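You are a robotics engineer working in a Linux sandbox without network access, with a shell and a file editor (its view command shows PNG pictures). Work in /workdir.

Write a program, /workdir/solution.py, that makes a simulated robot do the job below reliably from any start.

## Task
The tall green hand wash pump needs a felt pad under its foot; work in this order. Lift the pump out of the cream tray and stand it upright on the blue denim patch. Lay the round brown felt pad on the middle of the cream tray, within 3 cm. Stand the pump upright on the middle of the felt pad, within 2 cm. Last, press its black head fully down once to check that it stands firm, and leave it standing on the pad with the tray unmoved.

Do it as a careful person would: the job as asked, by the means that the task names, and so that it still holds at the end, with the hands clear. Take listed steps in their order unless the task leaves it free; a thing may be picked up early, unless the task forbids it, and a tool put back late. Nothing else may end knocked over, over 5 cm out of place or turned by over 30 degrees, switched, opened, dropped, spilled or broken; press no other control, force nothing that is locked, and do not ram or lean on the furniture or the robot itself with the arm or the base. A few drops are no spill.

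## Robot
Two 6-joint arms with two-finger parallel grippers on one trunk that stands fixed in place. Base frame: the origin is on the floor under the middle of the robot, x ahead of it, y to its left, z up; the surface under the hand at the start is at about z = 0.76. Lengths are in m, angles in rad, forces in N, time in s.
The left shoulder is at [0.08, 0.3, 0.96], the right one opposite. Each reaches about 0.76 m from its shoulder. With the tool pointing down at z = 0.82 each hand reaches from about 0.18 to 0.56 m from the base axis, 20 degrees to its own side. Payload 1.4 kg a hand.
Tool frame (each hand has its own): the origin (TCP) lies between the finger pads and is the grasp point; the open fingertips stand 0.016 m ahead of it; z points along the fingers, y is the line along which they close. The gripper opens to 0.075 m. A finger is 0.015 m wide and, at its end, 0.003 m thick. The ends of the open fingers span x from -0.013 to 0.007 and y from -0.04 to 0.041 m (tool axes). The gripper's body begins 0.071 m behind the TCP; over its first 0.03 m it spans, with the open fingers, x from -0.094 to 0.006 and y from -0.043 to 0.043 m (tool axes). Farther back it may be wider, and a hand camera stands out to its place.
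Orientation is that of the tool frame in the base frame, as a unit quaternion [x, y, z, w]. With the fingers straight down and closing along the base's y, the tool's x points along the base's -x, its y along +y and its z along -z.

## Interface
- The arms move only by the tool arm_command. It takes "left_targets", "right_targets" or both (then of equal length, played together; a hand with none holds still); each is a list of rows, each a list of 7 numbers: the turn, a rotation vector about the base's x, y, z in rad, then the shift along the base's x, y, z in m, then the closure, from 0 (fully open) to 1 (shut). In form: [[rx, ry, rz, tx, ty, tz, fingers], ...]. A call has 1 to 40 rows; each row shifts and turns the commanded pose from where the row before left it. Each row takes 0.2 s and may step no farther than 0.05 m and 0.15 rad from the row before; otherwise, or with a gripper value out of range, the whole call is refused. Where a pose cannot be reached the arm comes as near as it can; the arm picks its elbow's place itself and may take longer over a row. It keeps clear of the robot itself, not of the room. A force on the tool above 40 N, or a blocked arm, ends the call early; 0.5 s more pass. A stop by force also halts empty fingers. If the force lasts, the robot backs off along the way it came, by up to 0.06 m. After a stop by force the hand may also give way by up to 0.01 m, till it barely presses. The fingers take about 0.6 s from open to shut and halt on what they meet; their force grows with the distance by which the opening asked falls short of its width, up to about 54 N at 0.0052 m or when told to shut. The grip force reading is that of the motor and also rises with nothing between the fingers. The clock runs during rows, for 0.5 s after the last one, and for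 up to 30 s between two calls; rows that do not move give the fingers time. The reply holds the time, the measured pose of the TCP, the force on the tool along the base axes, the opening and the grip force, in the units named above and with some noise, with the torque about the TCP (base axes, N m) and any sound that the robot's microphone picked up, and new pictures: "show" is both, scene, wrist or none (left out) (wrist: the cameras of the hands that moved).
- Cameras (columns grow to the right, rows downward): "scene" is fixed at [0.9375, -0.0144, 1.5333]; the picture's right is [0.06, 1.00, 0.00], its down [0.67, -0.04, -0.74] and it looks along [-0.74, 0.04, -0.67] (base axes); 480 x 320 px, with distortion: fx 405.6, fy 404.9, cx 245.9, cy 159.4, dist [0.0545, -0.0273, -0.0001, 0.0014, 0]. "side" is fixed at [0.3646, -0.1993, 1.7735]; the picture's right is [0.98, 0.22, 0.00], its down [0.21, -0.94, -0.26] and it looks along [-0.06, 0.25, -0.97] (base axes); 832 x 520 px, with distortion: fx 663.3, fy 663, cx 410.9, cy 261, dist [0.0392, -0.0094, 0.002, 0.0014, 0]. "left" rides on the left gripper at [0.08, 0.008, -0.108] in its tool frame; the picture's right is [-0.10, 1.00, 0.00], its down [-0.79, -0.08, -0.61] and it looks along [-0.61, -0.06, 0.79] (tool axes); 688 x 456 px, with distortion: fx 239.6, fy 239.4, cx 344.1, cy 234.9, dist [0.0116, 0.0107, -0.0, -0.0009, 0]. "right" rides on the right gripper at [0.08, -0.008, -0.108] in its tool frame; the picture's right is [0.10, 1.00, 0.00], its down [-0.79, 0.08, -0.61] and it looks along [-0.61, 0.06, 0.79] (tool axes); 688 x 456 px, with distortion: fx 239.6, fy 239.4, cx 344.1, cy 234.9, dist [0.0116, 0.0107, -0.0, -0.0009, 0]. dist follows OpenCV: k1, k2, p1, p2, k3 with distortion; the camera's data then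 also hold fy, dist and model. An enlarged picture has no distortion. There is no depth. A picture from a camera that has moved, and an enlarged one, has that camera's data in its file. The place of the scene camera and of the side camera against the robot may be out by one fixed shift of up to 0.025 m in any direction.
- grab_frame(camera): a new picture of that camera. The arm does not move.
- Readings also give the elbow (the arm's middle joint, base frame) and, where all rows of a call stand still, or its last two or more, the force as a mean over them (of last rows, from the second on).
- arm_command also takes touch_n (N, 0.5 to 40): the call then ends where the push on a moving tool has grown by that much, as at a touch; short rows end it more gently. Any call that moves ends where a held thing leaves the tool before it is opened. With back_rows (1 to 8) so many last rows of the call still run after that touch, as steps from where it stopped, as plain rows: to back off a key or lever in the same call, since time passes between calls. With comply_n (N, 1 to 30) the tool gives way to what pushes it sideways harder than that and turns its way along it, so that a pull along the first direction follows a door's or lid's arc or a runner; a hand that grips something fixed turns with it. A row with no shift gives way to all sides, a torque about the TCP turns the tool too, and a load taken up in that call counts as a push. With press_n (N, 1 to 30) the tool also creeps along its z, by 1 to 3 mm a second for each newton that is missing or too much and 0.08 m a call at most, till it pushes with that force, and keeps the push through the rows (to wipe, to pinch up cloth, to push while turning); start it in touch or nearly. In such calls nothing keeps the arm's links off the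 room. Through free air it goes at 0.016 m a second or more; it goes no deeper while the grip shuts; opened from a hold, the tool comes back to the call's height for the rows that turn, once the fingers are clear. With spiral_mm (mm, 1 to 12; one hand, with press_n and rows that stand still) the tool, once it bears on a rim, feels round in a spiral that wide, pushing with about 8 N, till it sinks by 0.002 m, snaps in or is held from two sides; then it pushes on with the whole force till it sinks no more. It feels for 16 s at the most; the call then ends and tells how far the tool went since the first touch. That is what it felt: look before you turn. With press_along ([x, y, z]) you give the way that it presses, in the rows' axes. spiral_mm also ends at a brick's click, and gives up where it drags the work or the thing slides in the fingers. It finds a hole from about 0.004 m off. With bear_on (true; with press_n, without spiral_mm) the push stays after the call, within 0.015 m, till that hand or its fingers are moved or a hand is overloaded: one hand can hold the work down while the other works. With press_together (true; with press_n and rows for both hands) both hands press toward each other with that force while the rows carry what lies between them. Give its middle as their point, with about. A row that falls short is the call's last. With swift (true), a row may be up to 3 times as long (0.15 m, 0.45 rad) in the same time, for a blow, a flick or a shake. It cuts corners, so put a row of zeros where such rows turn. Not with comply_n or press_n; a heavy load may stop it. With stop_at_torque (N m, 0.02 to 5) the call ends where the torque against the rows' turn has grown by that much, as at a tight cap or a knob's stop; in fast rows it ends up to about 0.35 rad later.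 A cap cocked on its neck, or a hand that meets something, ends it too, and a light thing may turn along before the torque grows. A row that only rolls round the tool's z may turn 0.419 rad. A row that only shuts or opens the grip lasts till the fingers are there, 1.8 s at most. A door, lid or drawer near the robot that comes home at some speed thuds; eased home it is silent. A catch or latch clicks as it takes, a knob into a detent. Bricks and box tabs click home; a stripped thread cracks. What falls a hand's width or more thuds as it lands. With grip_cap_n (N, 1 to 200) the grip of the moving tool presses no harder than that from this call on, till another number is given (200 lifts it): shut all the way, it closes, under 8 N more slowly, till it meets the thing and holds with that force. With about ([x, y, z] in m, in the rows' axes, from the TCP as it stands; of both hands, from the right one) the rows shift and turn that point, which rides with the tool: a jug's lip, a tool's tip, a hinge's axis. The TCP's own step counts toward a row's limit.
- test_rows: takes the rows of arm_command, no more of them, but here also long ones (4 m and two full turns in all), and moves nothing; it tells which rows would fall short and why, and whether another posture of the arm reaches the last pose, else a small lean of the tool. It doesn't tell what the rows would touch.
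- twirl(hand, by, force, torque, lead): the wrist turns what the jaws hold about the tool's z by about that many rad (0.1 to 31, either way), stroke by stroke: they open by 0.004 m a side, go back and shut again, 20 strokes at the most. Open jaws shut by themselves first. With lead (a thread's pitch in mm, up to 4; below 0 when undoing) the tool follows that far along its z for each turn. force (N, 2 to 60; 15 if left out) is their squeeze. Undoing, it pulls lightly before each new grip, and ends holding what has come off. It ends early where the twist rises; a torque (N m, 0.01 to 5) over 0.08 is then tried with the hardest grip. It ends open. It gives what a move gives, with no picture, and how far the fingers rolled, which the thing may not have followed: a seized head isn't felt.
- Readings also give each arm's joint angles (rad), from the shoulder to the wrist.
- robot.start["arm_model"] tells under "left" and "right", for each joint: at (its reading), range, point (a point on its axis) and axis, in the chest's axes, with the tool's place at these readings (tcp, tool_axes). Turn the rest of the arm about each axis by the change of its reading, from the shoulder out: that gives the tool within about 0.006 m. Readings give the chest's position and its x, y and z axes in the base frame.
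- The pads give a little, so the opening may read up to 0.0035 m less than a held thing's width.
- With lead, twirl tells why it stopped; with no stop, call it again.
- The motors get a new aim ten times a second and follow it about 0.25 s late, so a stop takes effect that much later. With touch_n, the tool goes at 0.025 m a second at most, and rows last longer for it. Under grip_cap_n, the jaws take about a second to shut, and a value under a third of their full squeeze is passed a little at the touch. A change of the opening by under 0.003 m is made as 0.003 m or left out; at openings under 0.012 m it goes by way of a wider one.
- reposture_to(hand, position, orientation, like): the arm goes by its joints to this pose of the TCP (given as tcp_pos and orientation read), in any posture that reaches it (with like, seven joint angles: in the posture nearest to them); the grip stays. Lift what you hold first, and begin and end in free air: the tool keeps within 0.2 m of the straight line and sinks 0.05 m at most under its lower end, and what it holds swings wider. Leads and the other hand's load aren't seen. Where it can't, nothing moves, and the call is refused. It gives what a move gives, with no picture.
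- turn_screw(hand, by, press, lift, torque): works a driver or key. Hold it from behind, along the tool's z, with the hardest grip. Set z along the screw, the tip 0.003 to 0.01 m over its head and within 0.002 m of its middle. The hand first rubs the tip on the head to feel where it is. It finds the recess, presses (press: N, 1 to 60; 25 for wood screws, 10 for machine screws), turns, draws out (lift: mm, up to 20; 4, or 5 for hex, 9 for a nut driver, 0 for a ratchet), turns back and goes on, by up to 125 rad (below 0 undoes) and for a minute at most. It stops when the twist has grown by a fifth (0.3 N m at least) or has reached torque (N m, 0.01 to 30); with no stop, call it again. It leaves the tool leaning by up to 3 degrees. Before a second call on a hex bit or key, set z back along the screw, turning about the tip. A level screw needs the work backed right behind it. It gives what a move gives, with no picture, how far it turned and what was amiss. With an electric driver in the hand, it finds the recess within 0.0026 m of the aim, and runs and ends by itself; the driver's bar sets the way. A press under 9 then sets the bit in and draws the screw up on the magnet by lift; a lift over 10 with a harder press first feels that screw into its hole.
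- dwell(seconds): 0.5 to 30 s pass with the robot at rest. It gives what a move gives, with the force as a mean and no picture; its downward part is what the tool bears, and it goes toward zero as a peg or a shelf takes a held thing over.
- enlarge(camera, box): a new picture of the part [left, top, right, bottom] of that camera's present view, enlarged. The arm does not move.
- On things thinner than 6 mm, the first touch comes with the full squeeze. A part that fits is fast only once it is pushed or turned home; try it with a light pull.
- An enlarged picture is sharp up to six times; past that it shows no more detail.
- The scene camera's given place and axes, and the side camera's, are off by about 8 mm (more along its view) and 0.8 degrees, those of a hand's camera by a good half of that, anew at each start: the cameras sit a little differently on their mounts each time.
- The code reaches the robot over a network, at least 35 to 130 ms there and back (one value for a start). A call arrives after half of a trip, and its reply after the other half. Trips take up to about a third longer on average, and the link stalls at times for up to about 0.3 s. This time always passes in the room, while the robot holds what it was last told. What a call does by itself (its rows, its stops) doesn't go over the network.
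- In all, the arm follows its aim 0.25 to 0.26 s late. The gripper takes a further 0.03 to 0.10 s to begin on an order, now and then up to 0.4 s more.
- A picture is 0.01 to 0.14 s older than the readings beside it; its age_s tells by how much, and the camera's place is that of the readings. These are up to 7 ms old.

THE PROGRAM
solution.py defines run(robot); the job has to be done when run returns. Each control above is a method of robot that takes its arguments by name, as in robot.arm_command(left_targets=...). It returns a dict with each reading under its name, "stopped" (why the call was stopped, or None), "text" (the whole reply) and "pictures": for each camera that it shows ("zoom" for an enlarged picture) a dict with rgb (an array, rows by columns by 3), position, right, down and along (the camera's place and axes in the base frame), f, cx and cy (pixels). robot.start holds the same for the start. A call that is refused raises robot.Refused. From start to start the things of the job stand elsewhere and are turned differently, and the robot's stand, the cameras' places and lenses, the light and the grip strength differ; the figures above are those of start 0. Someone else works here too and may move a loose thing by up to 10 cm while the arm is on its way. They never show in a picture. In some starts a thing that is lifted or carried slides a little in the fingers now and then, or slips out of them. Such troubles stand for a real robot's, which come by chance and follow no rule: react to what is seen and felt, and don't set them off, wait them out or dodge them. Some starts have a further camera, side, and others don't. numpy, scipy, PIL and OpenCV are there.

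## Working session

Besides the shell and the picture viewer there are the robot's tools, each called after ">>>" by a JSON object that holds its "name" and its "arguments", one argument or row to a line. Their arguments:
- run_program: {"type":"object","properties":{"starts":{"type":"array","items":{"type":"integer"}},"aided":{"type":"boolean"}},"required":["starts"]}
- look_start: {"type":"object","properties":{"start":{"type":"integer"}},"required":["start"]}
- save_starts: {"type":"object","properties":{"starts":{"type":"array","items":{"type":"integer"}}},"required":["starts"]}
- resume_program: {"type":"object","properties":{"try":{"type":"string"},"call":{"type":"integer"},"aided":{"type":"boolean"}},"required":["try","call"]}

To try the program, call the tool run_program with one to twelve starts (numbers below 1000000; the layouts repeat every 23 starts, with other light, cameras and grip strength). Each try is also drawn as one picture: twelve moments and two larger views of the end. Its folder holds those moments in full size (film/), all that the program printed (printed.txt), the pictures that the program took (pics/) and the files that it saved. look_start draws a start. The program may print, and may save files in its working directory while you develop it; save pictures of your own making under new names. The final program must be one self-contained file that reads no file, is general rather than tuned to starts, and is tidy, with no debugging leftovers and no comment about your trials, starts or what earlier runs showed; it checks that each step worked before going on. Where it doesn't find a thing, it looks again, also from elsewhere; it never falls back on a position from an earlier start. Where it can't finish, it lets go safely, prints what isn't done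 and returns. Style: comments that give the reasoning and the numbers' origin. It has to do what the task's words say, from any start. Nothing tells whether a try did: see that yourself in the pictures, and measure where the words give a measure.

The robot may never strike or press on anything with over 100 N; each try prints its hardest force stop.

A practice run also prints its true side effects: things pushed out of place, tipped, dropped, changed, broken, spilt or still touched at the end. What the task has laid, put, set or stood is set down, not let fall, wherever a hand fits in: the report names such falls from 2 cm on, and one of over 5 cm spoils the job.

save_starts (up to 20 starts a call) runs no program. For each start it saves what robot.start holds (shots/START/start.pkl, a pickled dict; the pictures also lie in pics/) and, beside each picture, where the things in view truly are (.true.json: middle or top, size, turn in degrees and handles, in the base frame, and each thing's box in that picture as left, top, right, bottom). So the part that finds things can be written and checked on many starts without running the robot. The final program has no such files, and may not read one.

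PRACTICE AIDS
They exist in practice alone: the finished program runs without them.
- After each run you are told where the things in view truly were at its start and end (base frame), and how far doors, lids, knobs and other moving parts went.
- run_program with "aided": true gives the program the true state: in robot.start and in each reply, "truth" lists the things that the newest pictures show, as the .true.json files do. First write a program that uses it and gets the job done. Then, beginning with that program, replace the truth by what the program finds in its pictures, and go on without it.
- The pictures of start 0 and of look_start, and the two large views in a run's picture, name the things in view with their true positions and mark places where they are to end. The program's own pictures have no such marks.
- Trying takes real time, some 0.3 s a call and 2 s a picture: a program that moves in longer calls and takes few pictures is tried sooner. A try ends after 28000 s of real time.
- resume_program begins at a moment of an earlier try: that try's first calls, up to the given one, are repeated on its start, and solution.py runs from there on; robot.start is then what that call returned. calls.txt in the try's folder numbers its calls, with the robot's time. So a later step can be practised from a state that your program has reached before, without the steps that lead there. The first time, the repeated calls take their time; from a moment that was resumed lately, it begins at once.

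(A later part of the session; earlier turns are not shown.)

>>> {"name": "run_program", "arguments": {
  "starts": [2009,2010,2011,2012,2013,2014,2015,2016]
}}

```text
start 2009: the program ran to its end; ended at 198 s after 178 calls; force stops 0; side effects: none; picture: runs/021_start2009/film.png
truly, at the start (base frame, m): hand wash pump middle [0.485, 0.1, 0.84], turned 90.0 degrees; denim patch middle [0.482, -0.168, 0.763], its own corners [[0.569, -0.22, 0.763], [0.555, -0.103, 0.765], [0.398, -0.118, 0.763], [0.412, -0.235, 0.763]], 100% lying open; felt pad middle [0.441, 0.301, 0.762], turned 150.0 degrees; guest tray middle [0.485, 0.1, 0.777], turned 90.0 degrees; hand wash pump head middle [0.492, 0.1, 0.939], slid to -0.0 (shut 0.0, open 0.013); red wool cake middle [0.456, 0.45, 0.79], turned -90.0 degrees; sewing machine foot lifter middle [0.676, -0.303, 0.943], turned to 40.0 degrees (shut 0.0, open 40.0); sewing machine presser foot middle [0.678, -0.348, 0.852], slid to 0.016 (shut 0.0, open 0.016); wool winder crank middle [0.529, 0.61, 0.829], turned to 0.0 degrees (shut 0.0, open 180.0); sewing machine middle [0.676, -0.48, 0.899], turned -90.0 degrees; wool winder spindle middle [0.586, 0.61, 0.873], turned to 0.0 degrees (shut 0.0, open 90.0); button press lever middle [0.679, 0.148, 1.082], turned to 0.0 degrees (shut 0.0, open 66.0); button press ram middle [0.751, 0.179, 0.937], slid to 0.0 (shut 0.0, open 0.076); white thread spool middle [0.676, -0.49, 1.049], turned 90.0 degrees; white bobbin middle [0.736, -0.17, 0.766], turned 90.0 degrees; sewing machine switch middle [0.618, -0.62, 0.85], turned to -7.0 degrees (shut -7.0, open 7.0)
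truly, at the end (base frame, m): hand wash pump middle [0.488, 0.106, 0.844], turned 91.0 degrees; denim patch middle [0.482, -0.168, 0.763], its own corners [[0.569, -0.22, 0.763], [0.555, -0.103, 0.765], [0.398, -0.118, 0.763], [0.412, -0.235, 0.763]], 100% lying open; guest tray middle [0.485, 0.1, 0.777], turned 90.0 degrees; hand wash pump head middle [0.495, 0.106, 0.943], slid to -0.0 (shut 0.0, open 0.013); red wool cake middle [0.456, 0.45, 0.79], turned -90.0 degrees; brass thimble middle [0.676, -0.01, 0.771], turned 90.0 degrees; button press lever middle [0.679, 0.148, 1.082], turned to 0.0 degrees (shut 0.0, open 66.0); blue thread spool middle [0.716, -0.09, 0.781], turned 90.0 degrees; sewing machine foot lifter middle [0.676, -0.303, 0.943], turned to 40.0 degrees (shut 0.0, open 40.0); sewing machine sew key middle [0.636, -0.348, 0.925], slid to -0.0 (shut 0.0, open 0.002); button press ram middle [0.751, 0.179, 0.937], slid to 0.0 (shut 0.0, open 0.076)
truly, parts that move: hand wash pump head slides from 0 (shut) to 13 (open) mm: -0 at the start, -0 to 13 on the way, -0 at the end; sewing machine foot lifter turns from 0 (shut) to 40 (open) degrees: 40 at the start, 40 to 40 on the way, 40 at the end; sewing machine presser foot slides from 0 (shut) to 16 (open) mm: 16 at the start, 16 to 16 on the way, 16 at the end; wool winder crank turns from 0 (shut) to 180 (open) degrees: 0 at the start, 0 to 0 on the way, 0 at the end; wool winder spindle turns from 0 (shut) to 90 (open) degrees: 0 at the start, 0 to 0 on the way, 0 at the end; button press lever turns from 0 (shut) to 66 (open) degrees: 0 at the start, 0 to 0 on the way, 0 at the end; button press ram slides from 0 (shut) to 76 (open) mm: 0 at the start, 0 to 0 on the way, 0 at the end;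 sewing machine switch turns from -7 (shut) to 7 (open) degrees: -7 at the start, -7 to -7 on the way, -7 at the end
Setback: the pad isn't where it was.
Finished.
calls 178 pics 54 time 197.8

start 2010: the program ran to its end; ended at 233 s after 216 calls; force stops 0; side effects: none; picture: runs/021_start2010/film.png
truly, at the start (base frame, m): hand wash pump middle [0.485, 0.05, 0.84], turned 90.0 degrees; denim patch middle [0.482, -0.218, 0.763], its own corners [[0.569, -0.27, 0.763], [0.555, -0.153, 0.765], [0.398, -0.168, 0.763], [0.412, -0.285, 0.763]], 100% lying open; felt pad middle [0.561, 0.25, 0.762], turned 0.0 degrees; guest tray middle [0.485, 0.05, 0.777], turned 90.0 degrees; hand wash pump head middle [0.492, 0.05, 0.939], slid to -0.0 (shut 0.0, open 0.013); red wool cake middle [0.456, 0.4, 0.79], turned -90.0 degrees; sewing machine sew key middle [0.636, -0.398, 0.925], slid to -0.0 (shut 0.0, open 0.002); sewing machine foot lifter middle [0.676, -0.353, 0.943], turned to 40.0 degrees (shut 0.0, open 40.0); wool winder crank middle [0.529, 0.56, 0.829], turned to 0.0 degrees (shut 0.0, open 180.0); sewing machine presser foot middle [0.678, -0.398, 0.852], slid to 0.016 (shut 0.0, open 0.016); wool winder spindle middle [0.586, 0.56, 0.873], turned to 0.0 degrees (shut 0.0, open 90.0); white bobbin middle [0.736, -0.22, 0.766], turned 90.0 degrees; blue thread spool middle [0.716, -0.14, 0.781], turned 90.0 degrees; sewing machine middle [0.676, -0.53, 0.899], turned -90.0 degrees; brass thimble middle [0.676, -0.06, 0.771], turned 90.0 degrees; button press ram middle [0.751, 0.129, 0.937], slid to 0.0 (shut 0.0, open 0.076)
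truly, at the end (base frame, m): hand wash pump middle [0.494, 0.058, 0.844], turned 89.0 degrees; denim patch middle [0.482, -0.218, 0.763], its own corners [[0.569, -0.27, 0.763], [0.555, -0.153, 0.765], [0.398, -0.168, 0.763], [0.412, -0.285, 0.763]], 100% lying open; felt pad middle [0.496, 0.059, 0.766], turned -18.0 degrees; guest tray middle [0.485, 0.05, 0.777], turned 90.0 degrees; hand wash pump head middle [0.502, 0.058, 0.943], slid to -0.0 (shut 0.0, open 0.013); red wool cake middle [0.456, 0.4, 0.79], turned -90.0 degrees; button press lever middle [0.679, 0.098, 1.082], turned to 0.0 degrees (shut 0.0, open 66.0); brass thimble middle [0.676, -0.06, 0.771], turned 90.0 degrees; blue thread spool middle [0.716, -0.14, 0.781], turned 90.0 degrees; button press ram middle [0.751, 0.129, 0.937], slid to 0.0 (shut 0.0, open 0.076); sewing machine foot lifter middle [0.676, -0.353, 0.943], turned to 40.0 degrees (shut 0.0, open 40.0); sewing machine sew key middle [0.636, -0.398, 0.925], slid to -0.0 (shut 0.0, open 0.002)
truly, parts that move: hand wash pump head slides from 0 (shut) to 13 (open) mm: -0 at the start, -0 to 13 on the way, -0 at the end; sewing machine sew key slides from 0 (shut) to 2 (open) mm: -0 at the start, -0 to -0 on the way, -0 at the end; sewing machine foot lifter turns from 0 (shut) to 40 (open) degrees: 40 at the start, 40 to 40 on the way, 40 at the end; wool winder crank turns from 0 (shut) to 180 (open) degrees: 0 at the start, 0 to 0 on the way, 0 at the end; sewing machine presser foot slides from 0 (shut) to 16 (open) mm: 16 at the start, 16 to 16 on the way, 16 at the end; wool winder spindle turns from 0 (shut) to 90 (open) degrees: 0 at the start, 0 to 0 on the way, 0 at the end; button press ram slides from 0 (shut) to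 76 (open) mm: 0 at the start, 0 to 0 on the way, 0 at the end; button press lever turns from 0 (shut) to 66 (open) degrees: 0 at the start, 0 to 0 on the way, 0 at the end
Finished.
calls 216 pics 57 time 233.0

start 2011: the program ran to its end; ended at 231 s after 211 calls; force stops 0; side effects: none; picture: runs/021_start2011/film.png
truly, at the start (base frame, m): hand wash pump middle [0.535, 0.1, 0.84], turned 90.0 degrees; denim patch middle [0.532, -0.168, 0.763], its own corners [[0.619, -0.22, 0.763], [0.605, -0.103, 0.765], [0.448, -0.118, 0.763], [0.462, -0.235, 0.763]], 100% lying open; felt pad middle [0.566, 0.308, 0.762], turned -9.0 degrees; guest tray middle [0.535, 0.1, 0.777], turned 90.0 degrees; hand wash pump head middle [0.542, 0.1, 0.939], slid to -0.0 (shut 0.0, open 0.013); red wool cake middle [0.506, 0.45, 0.79], turned -90.0 degrees; sewing machine sew key middle [0.686, -0.348, 0.925], slid to -0.0 (shut 0.0, open 0.002); sewing machine foot lifter middle [0.726, -0.303, 0.943], turned to 40.0 degrees (shut 0.0, open 40.0); sewing machine presser foot middle [0.728, -0.348, 0.852], slid to 0.016 (shut 0.0, open 0.016); wool winder crank middle [0.579, 0.61, 0.829], turned to 0.0 degrees (shut 0.0, open 180.0); sewing machine middle [0.726, -0.48, 0.899], turned -90.0 degrees; wool winder spindle middle [0.636, 0.61, 0.873], turned to 0.0 degrees (shut 0.0, open 90.0); white thread spool middle [0.726, -0.49, 1.049], turned 90.0 degrees; button press lever middle [0.729, 0.148, 1.082], turned to 0.0 degrees (shut 0.0, open 66.0); sewing machine switch middle [0.668, -0.62, 0.85], turned to -7.0 degrees (shut -7.0, open 7.0); button press ram middle [0.801, 0.179, 0.937], slid to 0.0 (shut 0.0, open 0.076)
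truly, at the end (base frame, m): hand wash pump middle [0.54, 0.105, 0.844], turned 120.0 degrees; denim patch middle [0.532, -0.168, 0.763], its own corners [[0.619, -0.22, 0.763], [0.605, -0.103, 0.765], [0.448, -0.118, 0.763], [0.462, -0.235, 0.763]], 100% lying open; felt pad middle [0.542, 0.105, 0.766], turned -43.0 degrees; guest tray middle [0.535, 0.1, 0.777], turned 90.0 degrees; hand wash pump head middle [0.547, 0.109, 0.943], slid to -0.0 (shut 0.0, open 0.013); red wool cake middle [0.506, 0.45, 0.79], turned -90.0 degrees; button press lever middle [0.729, 0.148, 1.082], turned to 0.0 degrees (shut 0.0, open 66.0); brass thimble middle [0.726, -0.01, 0.771], turned 90.0 degrees; blue thread spool middle [0.766, -0.09, 0.781], turned 90.0 degrees; sewing machine foot lifter middle [0.726, -0.303, 0.943], turned to 40.0 degrees (shut 0.0, open 40.0); sewing machine sew key middle [0.686, -0.348, 0.925], slid to -0.0 (shut 0.0, open 0.002)
truly, parts that move: hand wash pump head slides from 0 (shut) to 13 (open) mm: -0 at the start, -0 to 13 on the way, -0 at the end; sewing machine sew key slides from 0 (shut) to 2 (open) mm: -0 at the start, -0 to -0 on the way, -0 at the end; sewing machine foot lifter turns from 0 (shut) to 40 (open) degrees: 40 at the start, 40 to 40 on the way, 40 at the end; sewing machine presser foot slides from 0 (shut) to 16 (open) mm: 16 at the start, 16 to 16 on the way, 16 at the end; wool winder crank turns from 0 (shut) to 180 (open) degrees: 0 at the start, 0 to 0 on the way, 0 at the end; wool winder spindle turns from 0 (shut) to 90 (open) degrees: 0 at the start, 0 to 0 on the way, 0 at the end; button press lever turns from 0 (shut) to 66 (open) degrees: 0 at the start, 0 to 0 on the way, 0 at the end; sewing machine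 switch turns from -7 (shut) to 7 (open) degrees: -7 at the start, -7 to -7 on the way, -7 at the end
Setback: the right arm was stopped: stopped in row 8 (right hand): the held thing left the tool; the commanded pose is now the measured one.
Setback: the right arm was stopped: stopped in row 9 (right hand): the held thing left the tool; the commanded pose is now the measured one.
Finished.
calls 211 pics 63 time 230.7

start 2012: the program ran to its end; ended at 195 s after 172 calls; force stops 0; side effects: none; picture: runs/021_start2012/film.png
truly, at the start (base frame, m): hand wash pump middle [0.485, 0.1, 0.84], turned 90.0 degrees; denim patch middle [0.482, -0.168, 0.763], its own corners [[0.569, -0.22, 0.763], [0.555, -0.103, 0.765], [0.398, -0.118, 0.763], [0.412, -0.235, 0.763]], 100% lying open; felt pad middle [0.565, 0.335, 0.762], turned 57.0 degrees; guest tray middle [0.485, 0.1, 0.777], turned 90.0 degrees; hand wash pump head middle [0.492, 0.1, 0.939], slid to -0.0 (shut 0.0, open 0.013); red wool cake middle [0.456, 0.45, 0.79], turned -90.0 degrees; sewing machine sew key middle [0.636, -0.348, 0.925], slid to -0.0 (shut 0.0, open 0.002); sewing machine foot lifter middle [0.676, -0.303, 0.943], turned to 40.0 degrees (shut 0.0, open 40.0); sewing machine presser foot middle [0.678, -0.348, 0.852], slid to 0.016 (shut 0.0, open 0.016); wool winder crank middle [0.529, 0.61, 0.829], turned to 0.0 degrees (shut 0.0, open 180.0); sewing machine middle [0.676, -0.48, 0.899], turned -90.0 degrees; wool winder spindle middle [0.586, 0.61, 0.873], turned to 0.0 degrees (shut 0.0, open 90.0); white thread spool middle [0.676, -0.49, 1.049], turned 90.0 degrees; button press lever middle [0.679, 0.148, 1.082], turned to 0.0 degrees (shut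 0.0, open 66.0); button press ram middle [0.751, 0.179, 0.937], slid to 0.0 (shut 0.0, open 0.076); white bobbin middle [0.736, -0.17, 0.766], turned 90.0 degrees
truly, at the end (base frame, m): hand wash pump middle [0.485, 0.109, 0.844], turned 91.0 degrees; denim patch middle [0.482, -0.168, 0.763], its own corners [[0.569, -0.22, 0.763], [0.555, -0.103, 0.765], [0.398, -0.118, 0.763], [0.412, -0.235, 0.763]], 100% lying open; felt pad middle [0.487, 0.107, 0.766], turned 32.0 degrees; guest tray middle [0.485, 0.1, 0.777], turned 90.0 degrees; hand wash pump head middle [0.492, 0.109, 0.943], slid to -0.0 (shut 0.0, open 0.013); red wool cake middle [0.456, 0.45, 0.79], turned -90.0 degrees; brass thimble middle [0.676, -0.01, 0.771], turned 90.0 degrees; button press lever middle [0.679, 0.148, 1.082], turned to 0.0 degrees (shut 0.0, open 66.0); blue thread spool middle [0.716, -0.09, 0.781], turned 90.0 degrees; sewing machine foot lifter middle [0.676, -0.303, 0.943], turned to 40.0 degrees (shut 0.0, open 40.0); sewing machine sew key middle [0.636, -0.348, 0.925], slid to -0.0 (shut 0.0, open 0.002)
truly, parts that move: hand wash pump head slides from 0 (shut) to 13 (open) mm: -0 at the start, -0 to 13 on the way, -0 at the end; sewing machine sew key slides from 0 (shut) to 2 (open) mm: -0 at the start, -0 to -0 on the way, -0 at the end; sewing machine foot lifter turns from 0 (shut) to 40 (open) degrees: 40 at the start, 40 to 40 on the way, 40 at the end; sewing machine presser foot slides from 0 (shut) to 16 (open) mm: 16 at the start, 16 to 16 on the way, 16 at the end; wool winder crank turns from 0 (shut) to 180 (open) degrees: 0 at the start, 0 to 0 on the way, 0 at the end; wool winder spindle turns from 0 (shut) to 90 (open) degrees: 0 at the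 start, 0 to 0 on the way, 0 at the end; button press lever turns from 0 (shut) to 66 (open) degrees: 0 at the start, 0 to 0 on the way, 0 at the end; button press ram slides from 0 (shut) to 76 (open) mm: 0 at the start, 0 to 0 on the way, 0 at the end
Finished.
calls 172 pics 51 time 195.0

start 2013: the program ran to its end; ended at 218 s after 196 calls; force stops 0; side effects: none; picture: runs/021_start2013/film.png
truly, at the start (base frame, m): hand wash pump middle [0.485, 0.05, 0.84], turned 90.0 degrees; denim patch middle [0.482, -0.218, 0.763], its own corners [[0.569, -0.27, 0.763], [0.555, -0.153, 0.765], [0.398, -0.168, 0.763], [0.412, -0.285, 0.763]], 100% lying open; felt pad middle [0.525, 0.229, 0.762], turned -15.0 degrees; guest tray middle [0.485, 0.05, 0.777], turned 90.0 degrees; hand wash pump head middle [0.492, 0.05, 0.939], slid to -0.0 (shut 0.0, open 0.013); red wool cake middle [0.456, 0.4, 0.79], turned -90.0 degrees; sewing machine foot lifter middle [0.676, -0.353, 0.943], turned to 40.0 degrees (shut 0.0, open 40.0); wool winder crank middle [0.529, 0.56, 0.829], turned to 0.0 degrees (shut 0.0, open 180.0); sewing machine presser foot middle [0.678, -0.398, 0.852], slid to 0.016 (shut 0.0, open 0.016); wool winder spindle middle [0.586, 0.56, 0.873], turned to 0.0 degrees (shut 0.0, open 90.0); white bobbin middle [0.736, -0.22, 0.766], turned 90.0 degrees; blue thread spool middle [0.716, -0.14, 0.781], turned 90.0 degrees; sewing machine middle [0.676, -0.53, 0.899], turned -90.0 degrees; brass thimble middle [0.676, -0.06, 0.771], turned 90.0 degrees; button press ram middle [0.751, 0.129, 0.937], slid to 0.0 (shut 0.0, open 0.076); button press lever middle [0.679, 0.098, 1.082], turned to 0.0 degrees (shut 0.0,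 open 66.0)
truly, at the end (base frame, m): hand wash pump middle [0.492, 0.053, 0.844], turned 90.0 degrees; denim patch middle [0.482, -0.218, 0.763], its own corners [[0.569, -0.27, 0.763], [0.555, -0.153, 0.765], [0.398, -0.168, 0.763], [0.412, -0.285, 0.763]], 100% lying open; felt pad middle [0.491, 0.054, 0.766], turned -41.0 degrees; guest tray middle [0.486, 0.05, 0.777], turned 90.0 degrees; hand wash pump head middle [0.499, 0.053, 0.943], slid to -0.0 (shut 0.0, open 0.013); red wool cake middle [0.456, 0.4, 0.79], turned -90.0 degrees; button press lever middle [0.679, 0.098, 1.082], turned to 0.0 degrees (shut 0.0, open 66.0); brass thimble middle [0.676, -0.06, 0.771], turned 90.0 degrees; blue thread spool middle [0.716, -0.14, 0.781], turned 90.0 degrees; button press ram middle [0.751, 0.129, 0.937], slid to 0.0 (shut 0.0, open 0.076); sewing machine foot lifter middle [0.676, -0.353, 0.943], turned to 40.0 degrees (shut 0.0, open 40.0); sewing machine sew key middle [0.636, -0.398, 0.925], slid to -0.0 (shut 0.0, open 0.002)
truly, parts that move: hand wash pump head slides from 0 (shut) to 13 (open) mm: -0 at the start, -0 to 13 on the way, -0 at the end; sewing machine foot lifter turns from 0 (shut) to 40 (open) degrees: 40 at the start, 40 to 40 on the way, 40 at the end; wool winder crank turns from 0 (shut) to 180 (open) degrees: 0 at the start, 0 to 0 on the way, 0 at the end; sewing machine presser foot slides from 0 (shut) to 16 (open) mm: 16 at the start, 16 to 16 on the way, 16 at the end; wool winder spindle turns from 0 (shut) to 90 (open) degrees: 0 at the start, 0 to 0 on the way, 0 at the end; button press ram slides from 0 (shut) to 76 (open) mm: 0 at the start, 0 to 0 on the way, 0 at the end; button press lever turns from 0 (shut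) to 66 (open) degrees: 0 at the start, 0 to 0 on the way, 0 at the end; sewing machine switch turns from -7 (shut) to 7 (open) degrees: -7 at the start, -7 to -7 on the way, -7 at the end
Finished.
calls 196 pics 58 time 217.7

start 2014: the program ran to its end; ended at 331 s after 282 calls; force stops 0; side effects: none; picture: runs/021_start2014/film.png
truly, at the start (base frame, m): hand wash pump middle [0.435, 0.0, 0.84], turned 90.0 degrees; denim patch middle [0.432, -0.268, 0.763], its own corners [[0.519, -0.32, 0.763], [0.505, -0.203, 0.765], [0.348, -0.218, 0.763], [0.362, -0.335, 0.763]], 100% lying open; felt pad middle [0.36, 0.152, 0.762], turned 84.0 degrees; guest tray middle [0.435, 0.0, 0.777], turned 90.0 degrees; hand wash pump head middle [0.442, 0.0, 0.939], slid to -0.0 (shut 0.0, open 0.013); red wool cake middle [0.406, 0.35, 0.79], turned -90.0 degrees; wool winder crank middle [0.479, 0.51, 0.829], turned to 0.0 degrees (shut 0.0, open 180.0); sewing machine sew key middle [0.586, -0.448, 0.925], slid to -0.0 (shut 0.0, open 0.002); wool winder spindle middle [0.536, 0.51, 0.873], turned to 0.0 degrees (shut 0.0, open 90.0); sewing machine foot lifter middle [0.626, -0.403, 0.943], turned to 40.0 degrees (shut 0.0, open 40.0); sewing machine presser foot middle [0.628, -0.448, 0.852], slid to 0.016 (shut 0.0, open 0.016); blue thread spool middle [0.666, -0.19, 0.781], turned 90.0 degrees; white bobbin middle [0.686, -0.27, 0.766], turned 90.0 degrees; brass thimble middle [0.626, -0.11, 0.771], turned 90.0 degrees; bare steel bobbin middle [0.736, -0.31, 0.766], turned 90.0 degrees; button press ram middle [0.701, 0.079, 0.937], slid to 0.0 (shut 0.0, open 0.076)
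truly, at the end (base frame, m): hand wash pump middle [0.529, -0.044, 0.844], turned 103.0 degrees; denim patch middle [0.432, -0.268, 0.763], its own corners [[0.519, -0.32, 0.763], [0.505, -0.203, 0.765], [0.348, -0.218, 0.763], [0.362, -0.335, 0.763]], 100% lying open; felt pad middle [0.529, -0.044, 0.766], turned 76.0 degrees; guest tray middle [0.525, -0.044, 0.777], turned 90.0 degrees; hand wash pump head middle [0.536, -0.042, 0.943], slid to -0.0 (shut 0.0, open 0.013); button press lever middle [0.629, 0.048, 1.082], turned to 0.0 degrees (shut 0.0, open 66.0); brass thimble middle [0.626, -0.11, 0.771], turned 90.0 degrees; button press ram middle [0.701, 0.079, 0.937], slid to 0.0 (shut 0.0, open 0.076); red wool cake middle [0.406, 0.35, 0.79], turned -90.0 degrees; blue thread spool middle [0.666, -0.19, 0.781], turned 90.0 degrees; sewing machine foot lifter middle [0.626, -0.403, 0.943], turned to 40.0 degrees (shut 0.0, open 40.0); sewing machine sew key middle [0.586, -0.448, 0.925], slid to -0.0 (shut 0.0, open 0.002); white bobbin middle [0.686, -0.27, 0.766], turned 90.0 degrees; sewing machine needle bar middle [0.614, -0.448, 0.88], slid to 0.0003 (shut 0.0, open 0.015); sewing machine presser foot middle [0.628, -0.448, 0.852], slid to 0.016 (shut 0.0, open 0.016)
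truly, parts that move: hand wash pump head slides from 0 (shut) to 13 (open) mm: -0 at the start, -0 to 13 on the way, -0 at the end; wool winder crank turns from 0 (shut) to 180 (open) degrees: 0 at the start, 0 to 0 on the way, 0 at the end; sewing machine sew key slides from 0 (shut) to 2 (open) mm: -0 at the start, -0 to -0 on the way, -0 at the end; wool winder spindle turns from 0 (shut) to 90 (open) degrees: 0 at the start, 0 to 0 on the way, 0 at the end; sewing machine foot lifter turns from 0 (shut) to 40 (open) degrees: 40 at the start, 40 to 40 on the way, 40 at the end; sewing machine presser foot slides from 0 (shut) to 16 (open) mm: 16 at the start, 16 to 16 on the way, 16 at the end; button press ram slides from 0 (shut) to 76 (open) mm: 0 at the start, 0 to 0 on the way, 0 at the end; button press lever turns from 0 (shut) to 66 (open) degrees: 0 at the start, 0 to 0 on the way, 0 at the end
Setback: the pad isn't on the middle of the tray.
Setback: the pad isn't where it was.
Setback: the pad isn't where it was.
Setback: the pad isn't where it was.
Setback: the pad isn't where it was.
Setback: the right arm was stopped: stopped in row 7 (right hand): the held thing left the tool; the commanded pose is now the measured one.
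Setback: the tray isn't where it was at first.
Not done: leave the pump on the pad with the tray unmoved.
calls 282 pics 74 time 330.8

start 2015: the program ran to its end; ended at 239 s after 208 calls; force stops 0; side effects: none; picture: runs/021_start2015/film.png
truly, at the start (base frame, m): hand wash pump middle [0.485, 0.05, 0.84], turned 90.0 degrees; denim patch middle [0.482, -0.218, 0.763], its own corners [[0.569, -0.27, 0.763], [0.555, -0.153, 0.765], [0.398, -0.168, 0.763], [0.412, -0.285, 0.763]], 100% lying open; felt pad middle [0.462, 0.214, 0.762], turned -153.0 degrees; guest tray middle [0.485, 0.05, 0.777], turned 90.0 degrees; hand wash pump head middle [0.492, 0.05, 0.939], slid to -0.0 (shut 0.0, open 0.013); red wool cake middle [0.456, 0.4, 0.79], turned -90.0 degrees; sewing machine sew key middle [0.636, -0.398, 0.925], slid to -0.0 (shut 0.0, open 0.002); wool winder crank middle [0.529, 0.56, 0.829], turned to 0.0 degrees (shut 0.0, open 180.0); sewing machine presser foot middle [0.678, -0.398, 0.852], slid to 0.016 (shut 0.0, open 0.016); wool winder spindle middle [0.586, 0.56, 0.873], turned to 0.0 degrees (shut 0.0, open 90.0); white bobbin middle [0.736, -0.22, 0.766], turned 90.0 degrees; blue thread spool middle [0.716, -0.14, 0.781], turned 90.0 degrees; sewing machine middle [0.676, -0.53, 0.899], turned -90.0 degrees; brass thimble middle [0.676, -0.06, 0.771], turned 90.0 degrees; button press ram middle [0.751, 0.129, 0.937], slid to 0.0 (shut 0.0, open 0.076); button press lever middle [0.679, 0.098, 1.082], turned to 0.0 degrees (shut 0.0, open 66.0)
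truly, at the end (base frame, m): hand wash pump middle [0.487, 0.054, 0.844], turned 118.0 degrees; denim patch middle [0.482, -0.218, 0.763], its own corners [[0.569, -0.27, 0.763], [0.555, -0.153, 0.765], [0.398, -0.168, 0.763], [0.412, -0.285, 0.763]], 100% lying open; felt pad middle [0.489, 0.052, 0.766], turned -141.0 degrees; guest tray middle [0.485, 0.05, 0.777], turned 90.0 degrees; hand wash pump head middle [0.493, 0.057, 0.943], slid to -0.0 (shut 0.0, open 0.013); red wool cake middle [0.456, 0.4, 0.79], turned -90.0 degrees; button press lever middle [0.679, 0.098, 1.082], turned to 0.0 degrees (shut 0.0, open 66.0); brass thimble middle [0.676, -0.06, 0.771], turned 90.0 degrees; blue thread spool middle [0.716, -0.14, 0.781], turned 90.0 degrees; button press ram middle [0.751, 0.129, 0.937], slid to 0.0 (shut 0.0, open 0.076); sewing machine foot lifter middle [0.676, -0.353, 0.943], turned to 40.0 degrees (shut 0.0, open 40.0); sewing machine sew key middle [0.636, -0.398, 0.925], slid to -0.0 (shut 0.0, open 0.002)
truly, parts that move: hand wash pump head slides from 0 (shut) to 13 (open) mm: -0 at the start, -0 to 13 on the way, -0 at the end; sewing machine sew key slides from 0 (shut) to 2 (open) mm: -0 at the start, -0 to -0 on the way, -0 at the end; wool winder crank turns from 0 (shut) to 180 (open) degrees: 0 at the start, 0 to 0 on the way, 0 at the end; sewing machine presser foot slides from 0 (shut) to 16 (open) mm: 16 at the start, 16 to 16 on the way, 16 at the end; wool winder spindle turns from 0 (shut) to 90 (open) degrees: 0 at the start, 0 to 0 on the way, 0 at the end; button press ram slides from 0 (shut) to 76 (open) mm: 0 at the start, 0 to 0 on the way, 0 at the end; button press lever turns from 0 (shut) to 66 (open) degrees: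 0 at the start, 0 to 0 on the way, 0 at the end; sewing machine switch turns from -7 (shut) to 7 (open) degrees: -7 at the start, -7 to -7 on the way, -7 at the end
Setback: the right arm was stopped: stopped in row 7 (right hand): the held thing left the tool; the commanded pose is now the measured one.
Setback: the right arm was stopped: stopped in row 7 (right hand): the held thing left the tool; the commanded pose is now the measured one.
Finished.
calls 208 pics 61 time 238.3

start 2016: the program ran to its end; ended at 188 s after 170 calls; force stops 0; side effects: none; picture: runs/021_start2016/film.png
truly, at the start (base frame, m): hand wash pump middle [0.485, 0.05, 0.84], turned 90.0 degrees; denim patch middle [0.482, -0.218, 0.763], its own corners [[0.569, -0.27, 0.763], [0.555, -0.153, 0.765], [0.398, -0.168, 0.763], [0.412, -0.285, 0.763]], 100% lying open; felt pad middle [0.559, 0.216, 0.762], turned -130.0 degrees; guest tray middle [0.485, 0.05, 0.777], turned 90.0 degrees; hand wash pump head middle [0.492, 0.05, 0.939], slid to -0.0 (shut 0.0, open 0.013); red wool cake middle [0.456, 0.4, 0.79], turned -90.0 degrees; sewing machine sew key middle [0.636, -0.398, 0.925], slid to -0.0 (shut 0.0, open 0.002); sewing machine foot lifter middle [0.676, -0.353, 0.943], turned to 40.0 degrees (shut 0.0, open 40.0); wool winder crank middle [0.529, 0.56, 0.829], turned to 0.0 degrees (shut 0.0, open 180.0); sewing machine presser foot middle [0.678, -0.398, 0.852], slid to 0.016 (shut 0.0, open 0.016); wool winder spindle middle [0.586, 0.56, 0.873], turned to 0.0 degrees (shut 0.0, open 90.0); white bobbin middle [0.736, -0.22, 0.766], turned 90.0 degrees; blue thread spool middle [0.716, -0.14, 0.781], turned 90.0 degrees; sewing machine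 middle [0.676, -0.53, 0.899], turned -90.0 degrees; brass thimble middle [0.676, -0.06, 0.771], turned 90.0 degrees; button press ram middle [0.751, 0.129, 0.937], slid to 0.0 (shut 0.0, open 0.076)
truly, at the end (base frame, m): hand wash pump middle [0.496, 0.048, 0.844], turned 90.0 degrees; denim patch middle [0.482, -0.218, 0.763], its own corners [[0.569, -0.27, 0.763], [0.555, -0.153, 0.765], [0.398, -0.168, 0.763], [0.412, -0.285, 0.763]], 100% lying open; felt pad middle [0.494, 0.047, 0.766], turned -143.0 degrees; guest tray middle [0.485, 0.05, 0.777], turned 90.0 degrees; hand wash pump head middle [0.503, 0.048, 0.943], slid to -0.0 (shut 0.0, open 0.013); red wool cake middle [0.456, 0.4, 0.79], turned -90.0 degrees; button press lever middle [0.679, 0.098, 1.082], turned to 0.0 degrees (shut 0.0, open 66.0); brass thimble middle [0.676, -0.06, 0.771], turned 90.0 degrees; blue thread spool middle [0.716, -0.14, 0.781], turned 90.0 degrees; sewing machine foot lifter middle [0.676, -0.353, 0.943], turned to 40.0 degrees (shut 0.0, open 40.0); sewing machine sew key middle [0.636, -0.398, 0.925], slid to -0.0 (shut 0.0, open 0.002); button press ram middle [0.751, 0.129, 0.937], slid to 0.0 (shut 0.0, open 0.076)
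truly, parts that move: hand wash pump head slides from 0 (shut) to 13 (open) mm: -0 at the start, -0 to 13 on the way, -0 at the end; sewing machine sew key slides from 0 (shut) to 2 (open) mm: -0 at the start, -0 to -0 on the way, -0 at the end; sewing machine foot lifter turns from 0 (shut) to 40 (open) degrees: 40 at the start, 40 to 40 on the way, 40 at the end; wool winder crank turns from 0 (shut) to 180 (open) degrees: 0 at the start, 0 to 0 on the way, 0 at the end; sewing machine presser foot slides from 0 (shut) to 16 (open) mm: 16 at the start, 16 to 16 on the way, 16 at the end; wool winder spindle turns from 0 (shut) to 90 (open) degrees: 0 at the start, 0 to 0 on the way, 0 at the end; button press ram slides from 0 (shut) to 76 (open) mm: 0 at the start, 0 to 0 on the way, 0 at the end; button press lever turns from 0 (shut) to 66 (open) degrees: 0 at the start, 0 to 0 on the way, 0 at the end
Finished.
calls 170 pics 51 time 187.5
```

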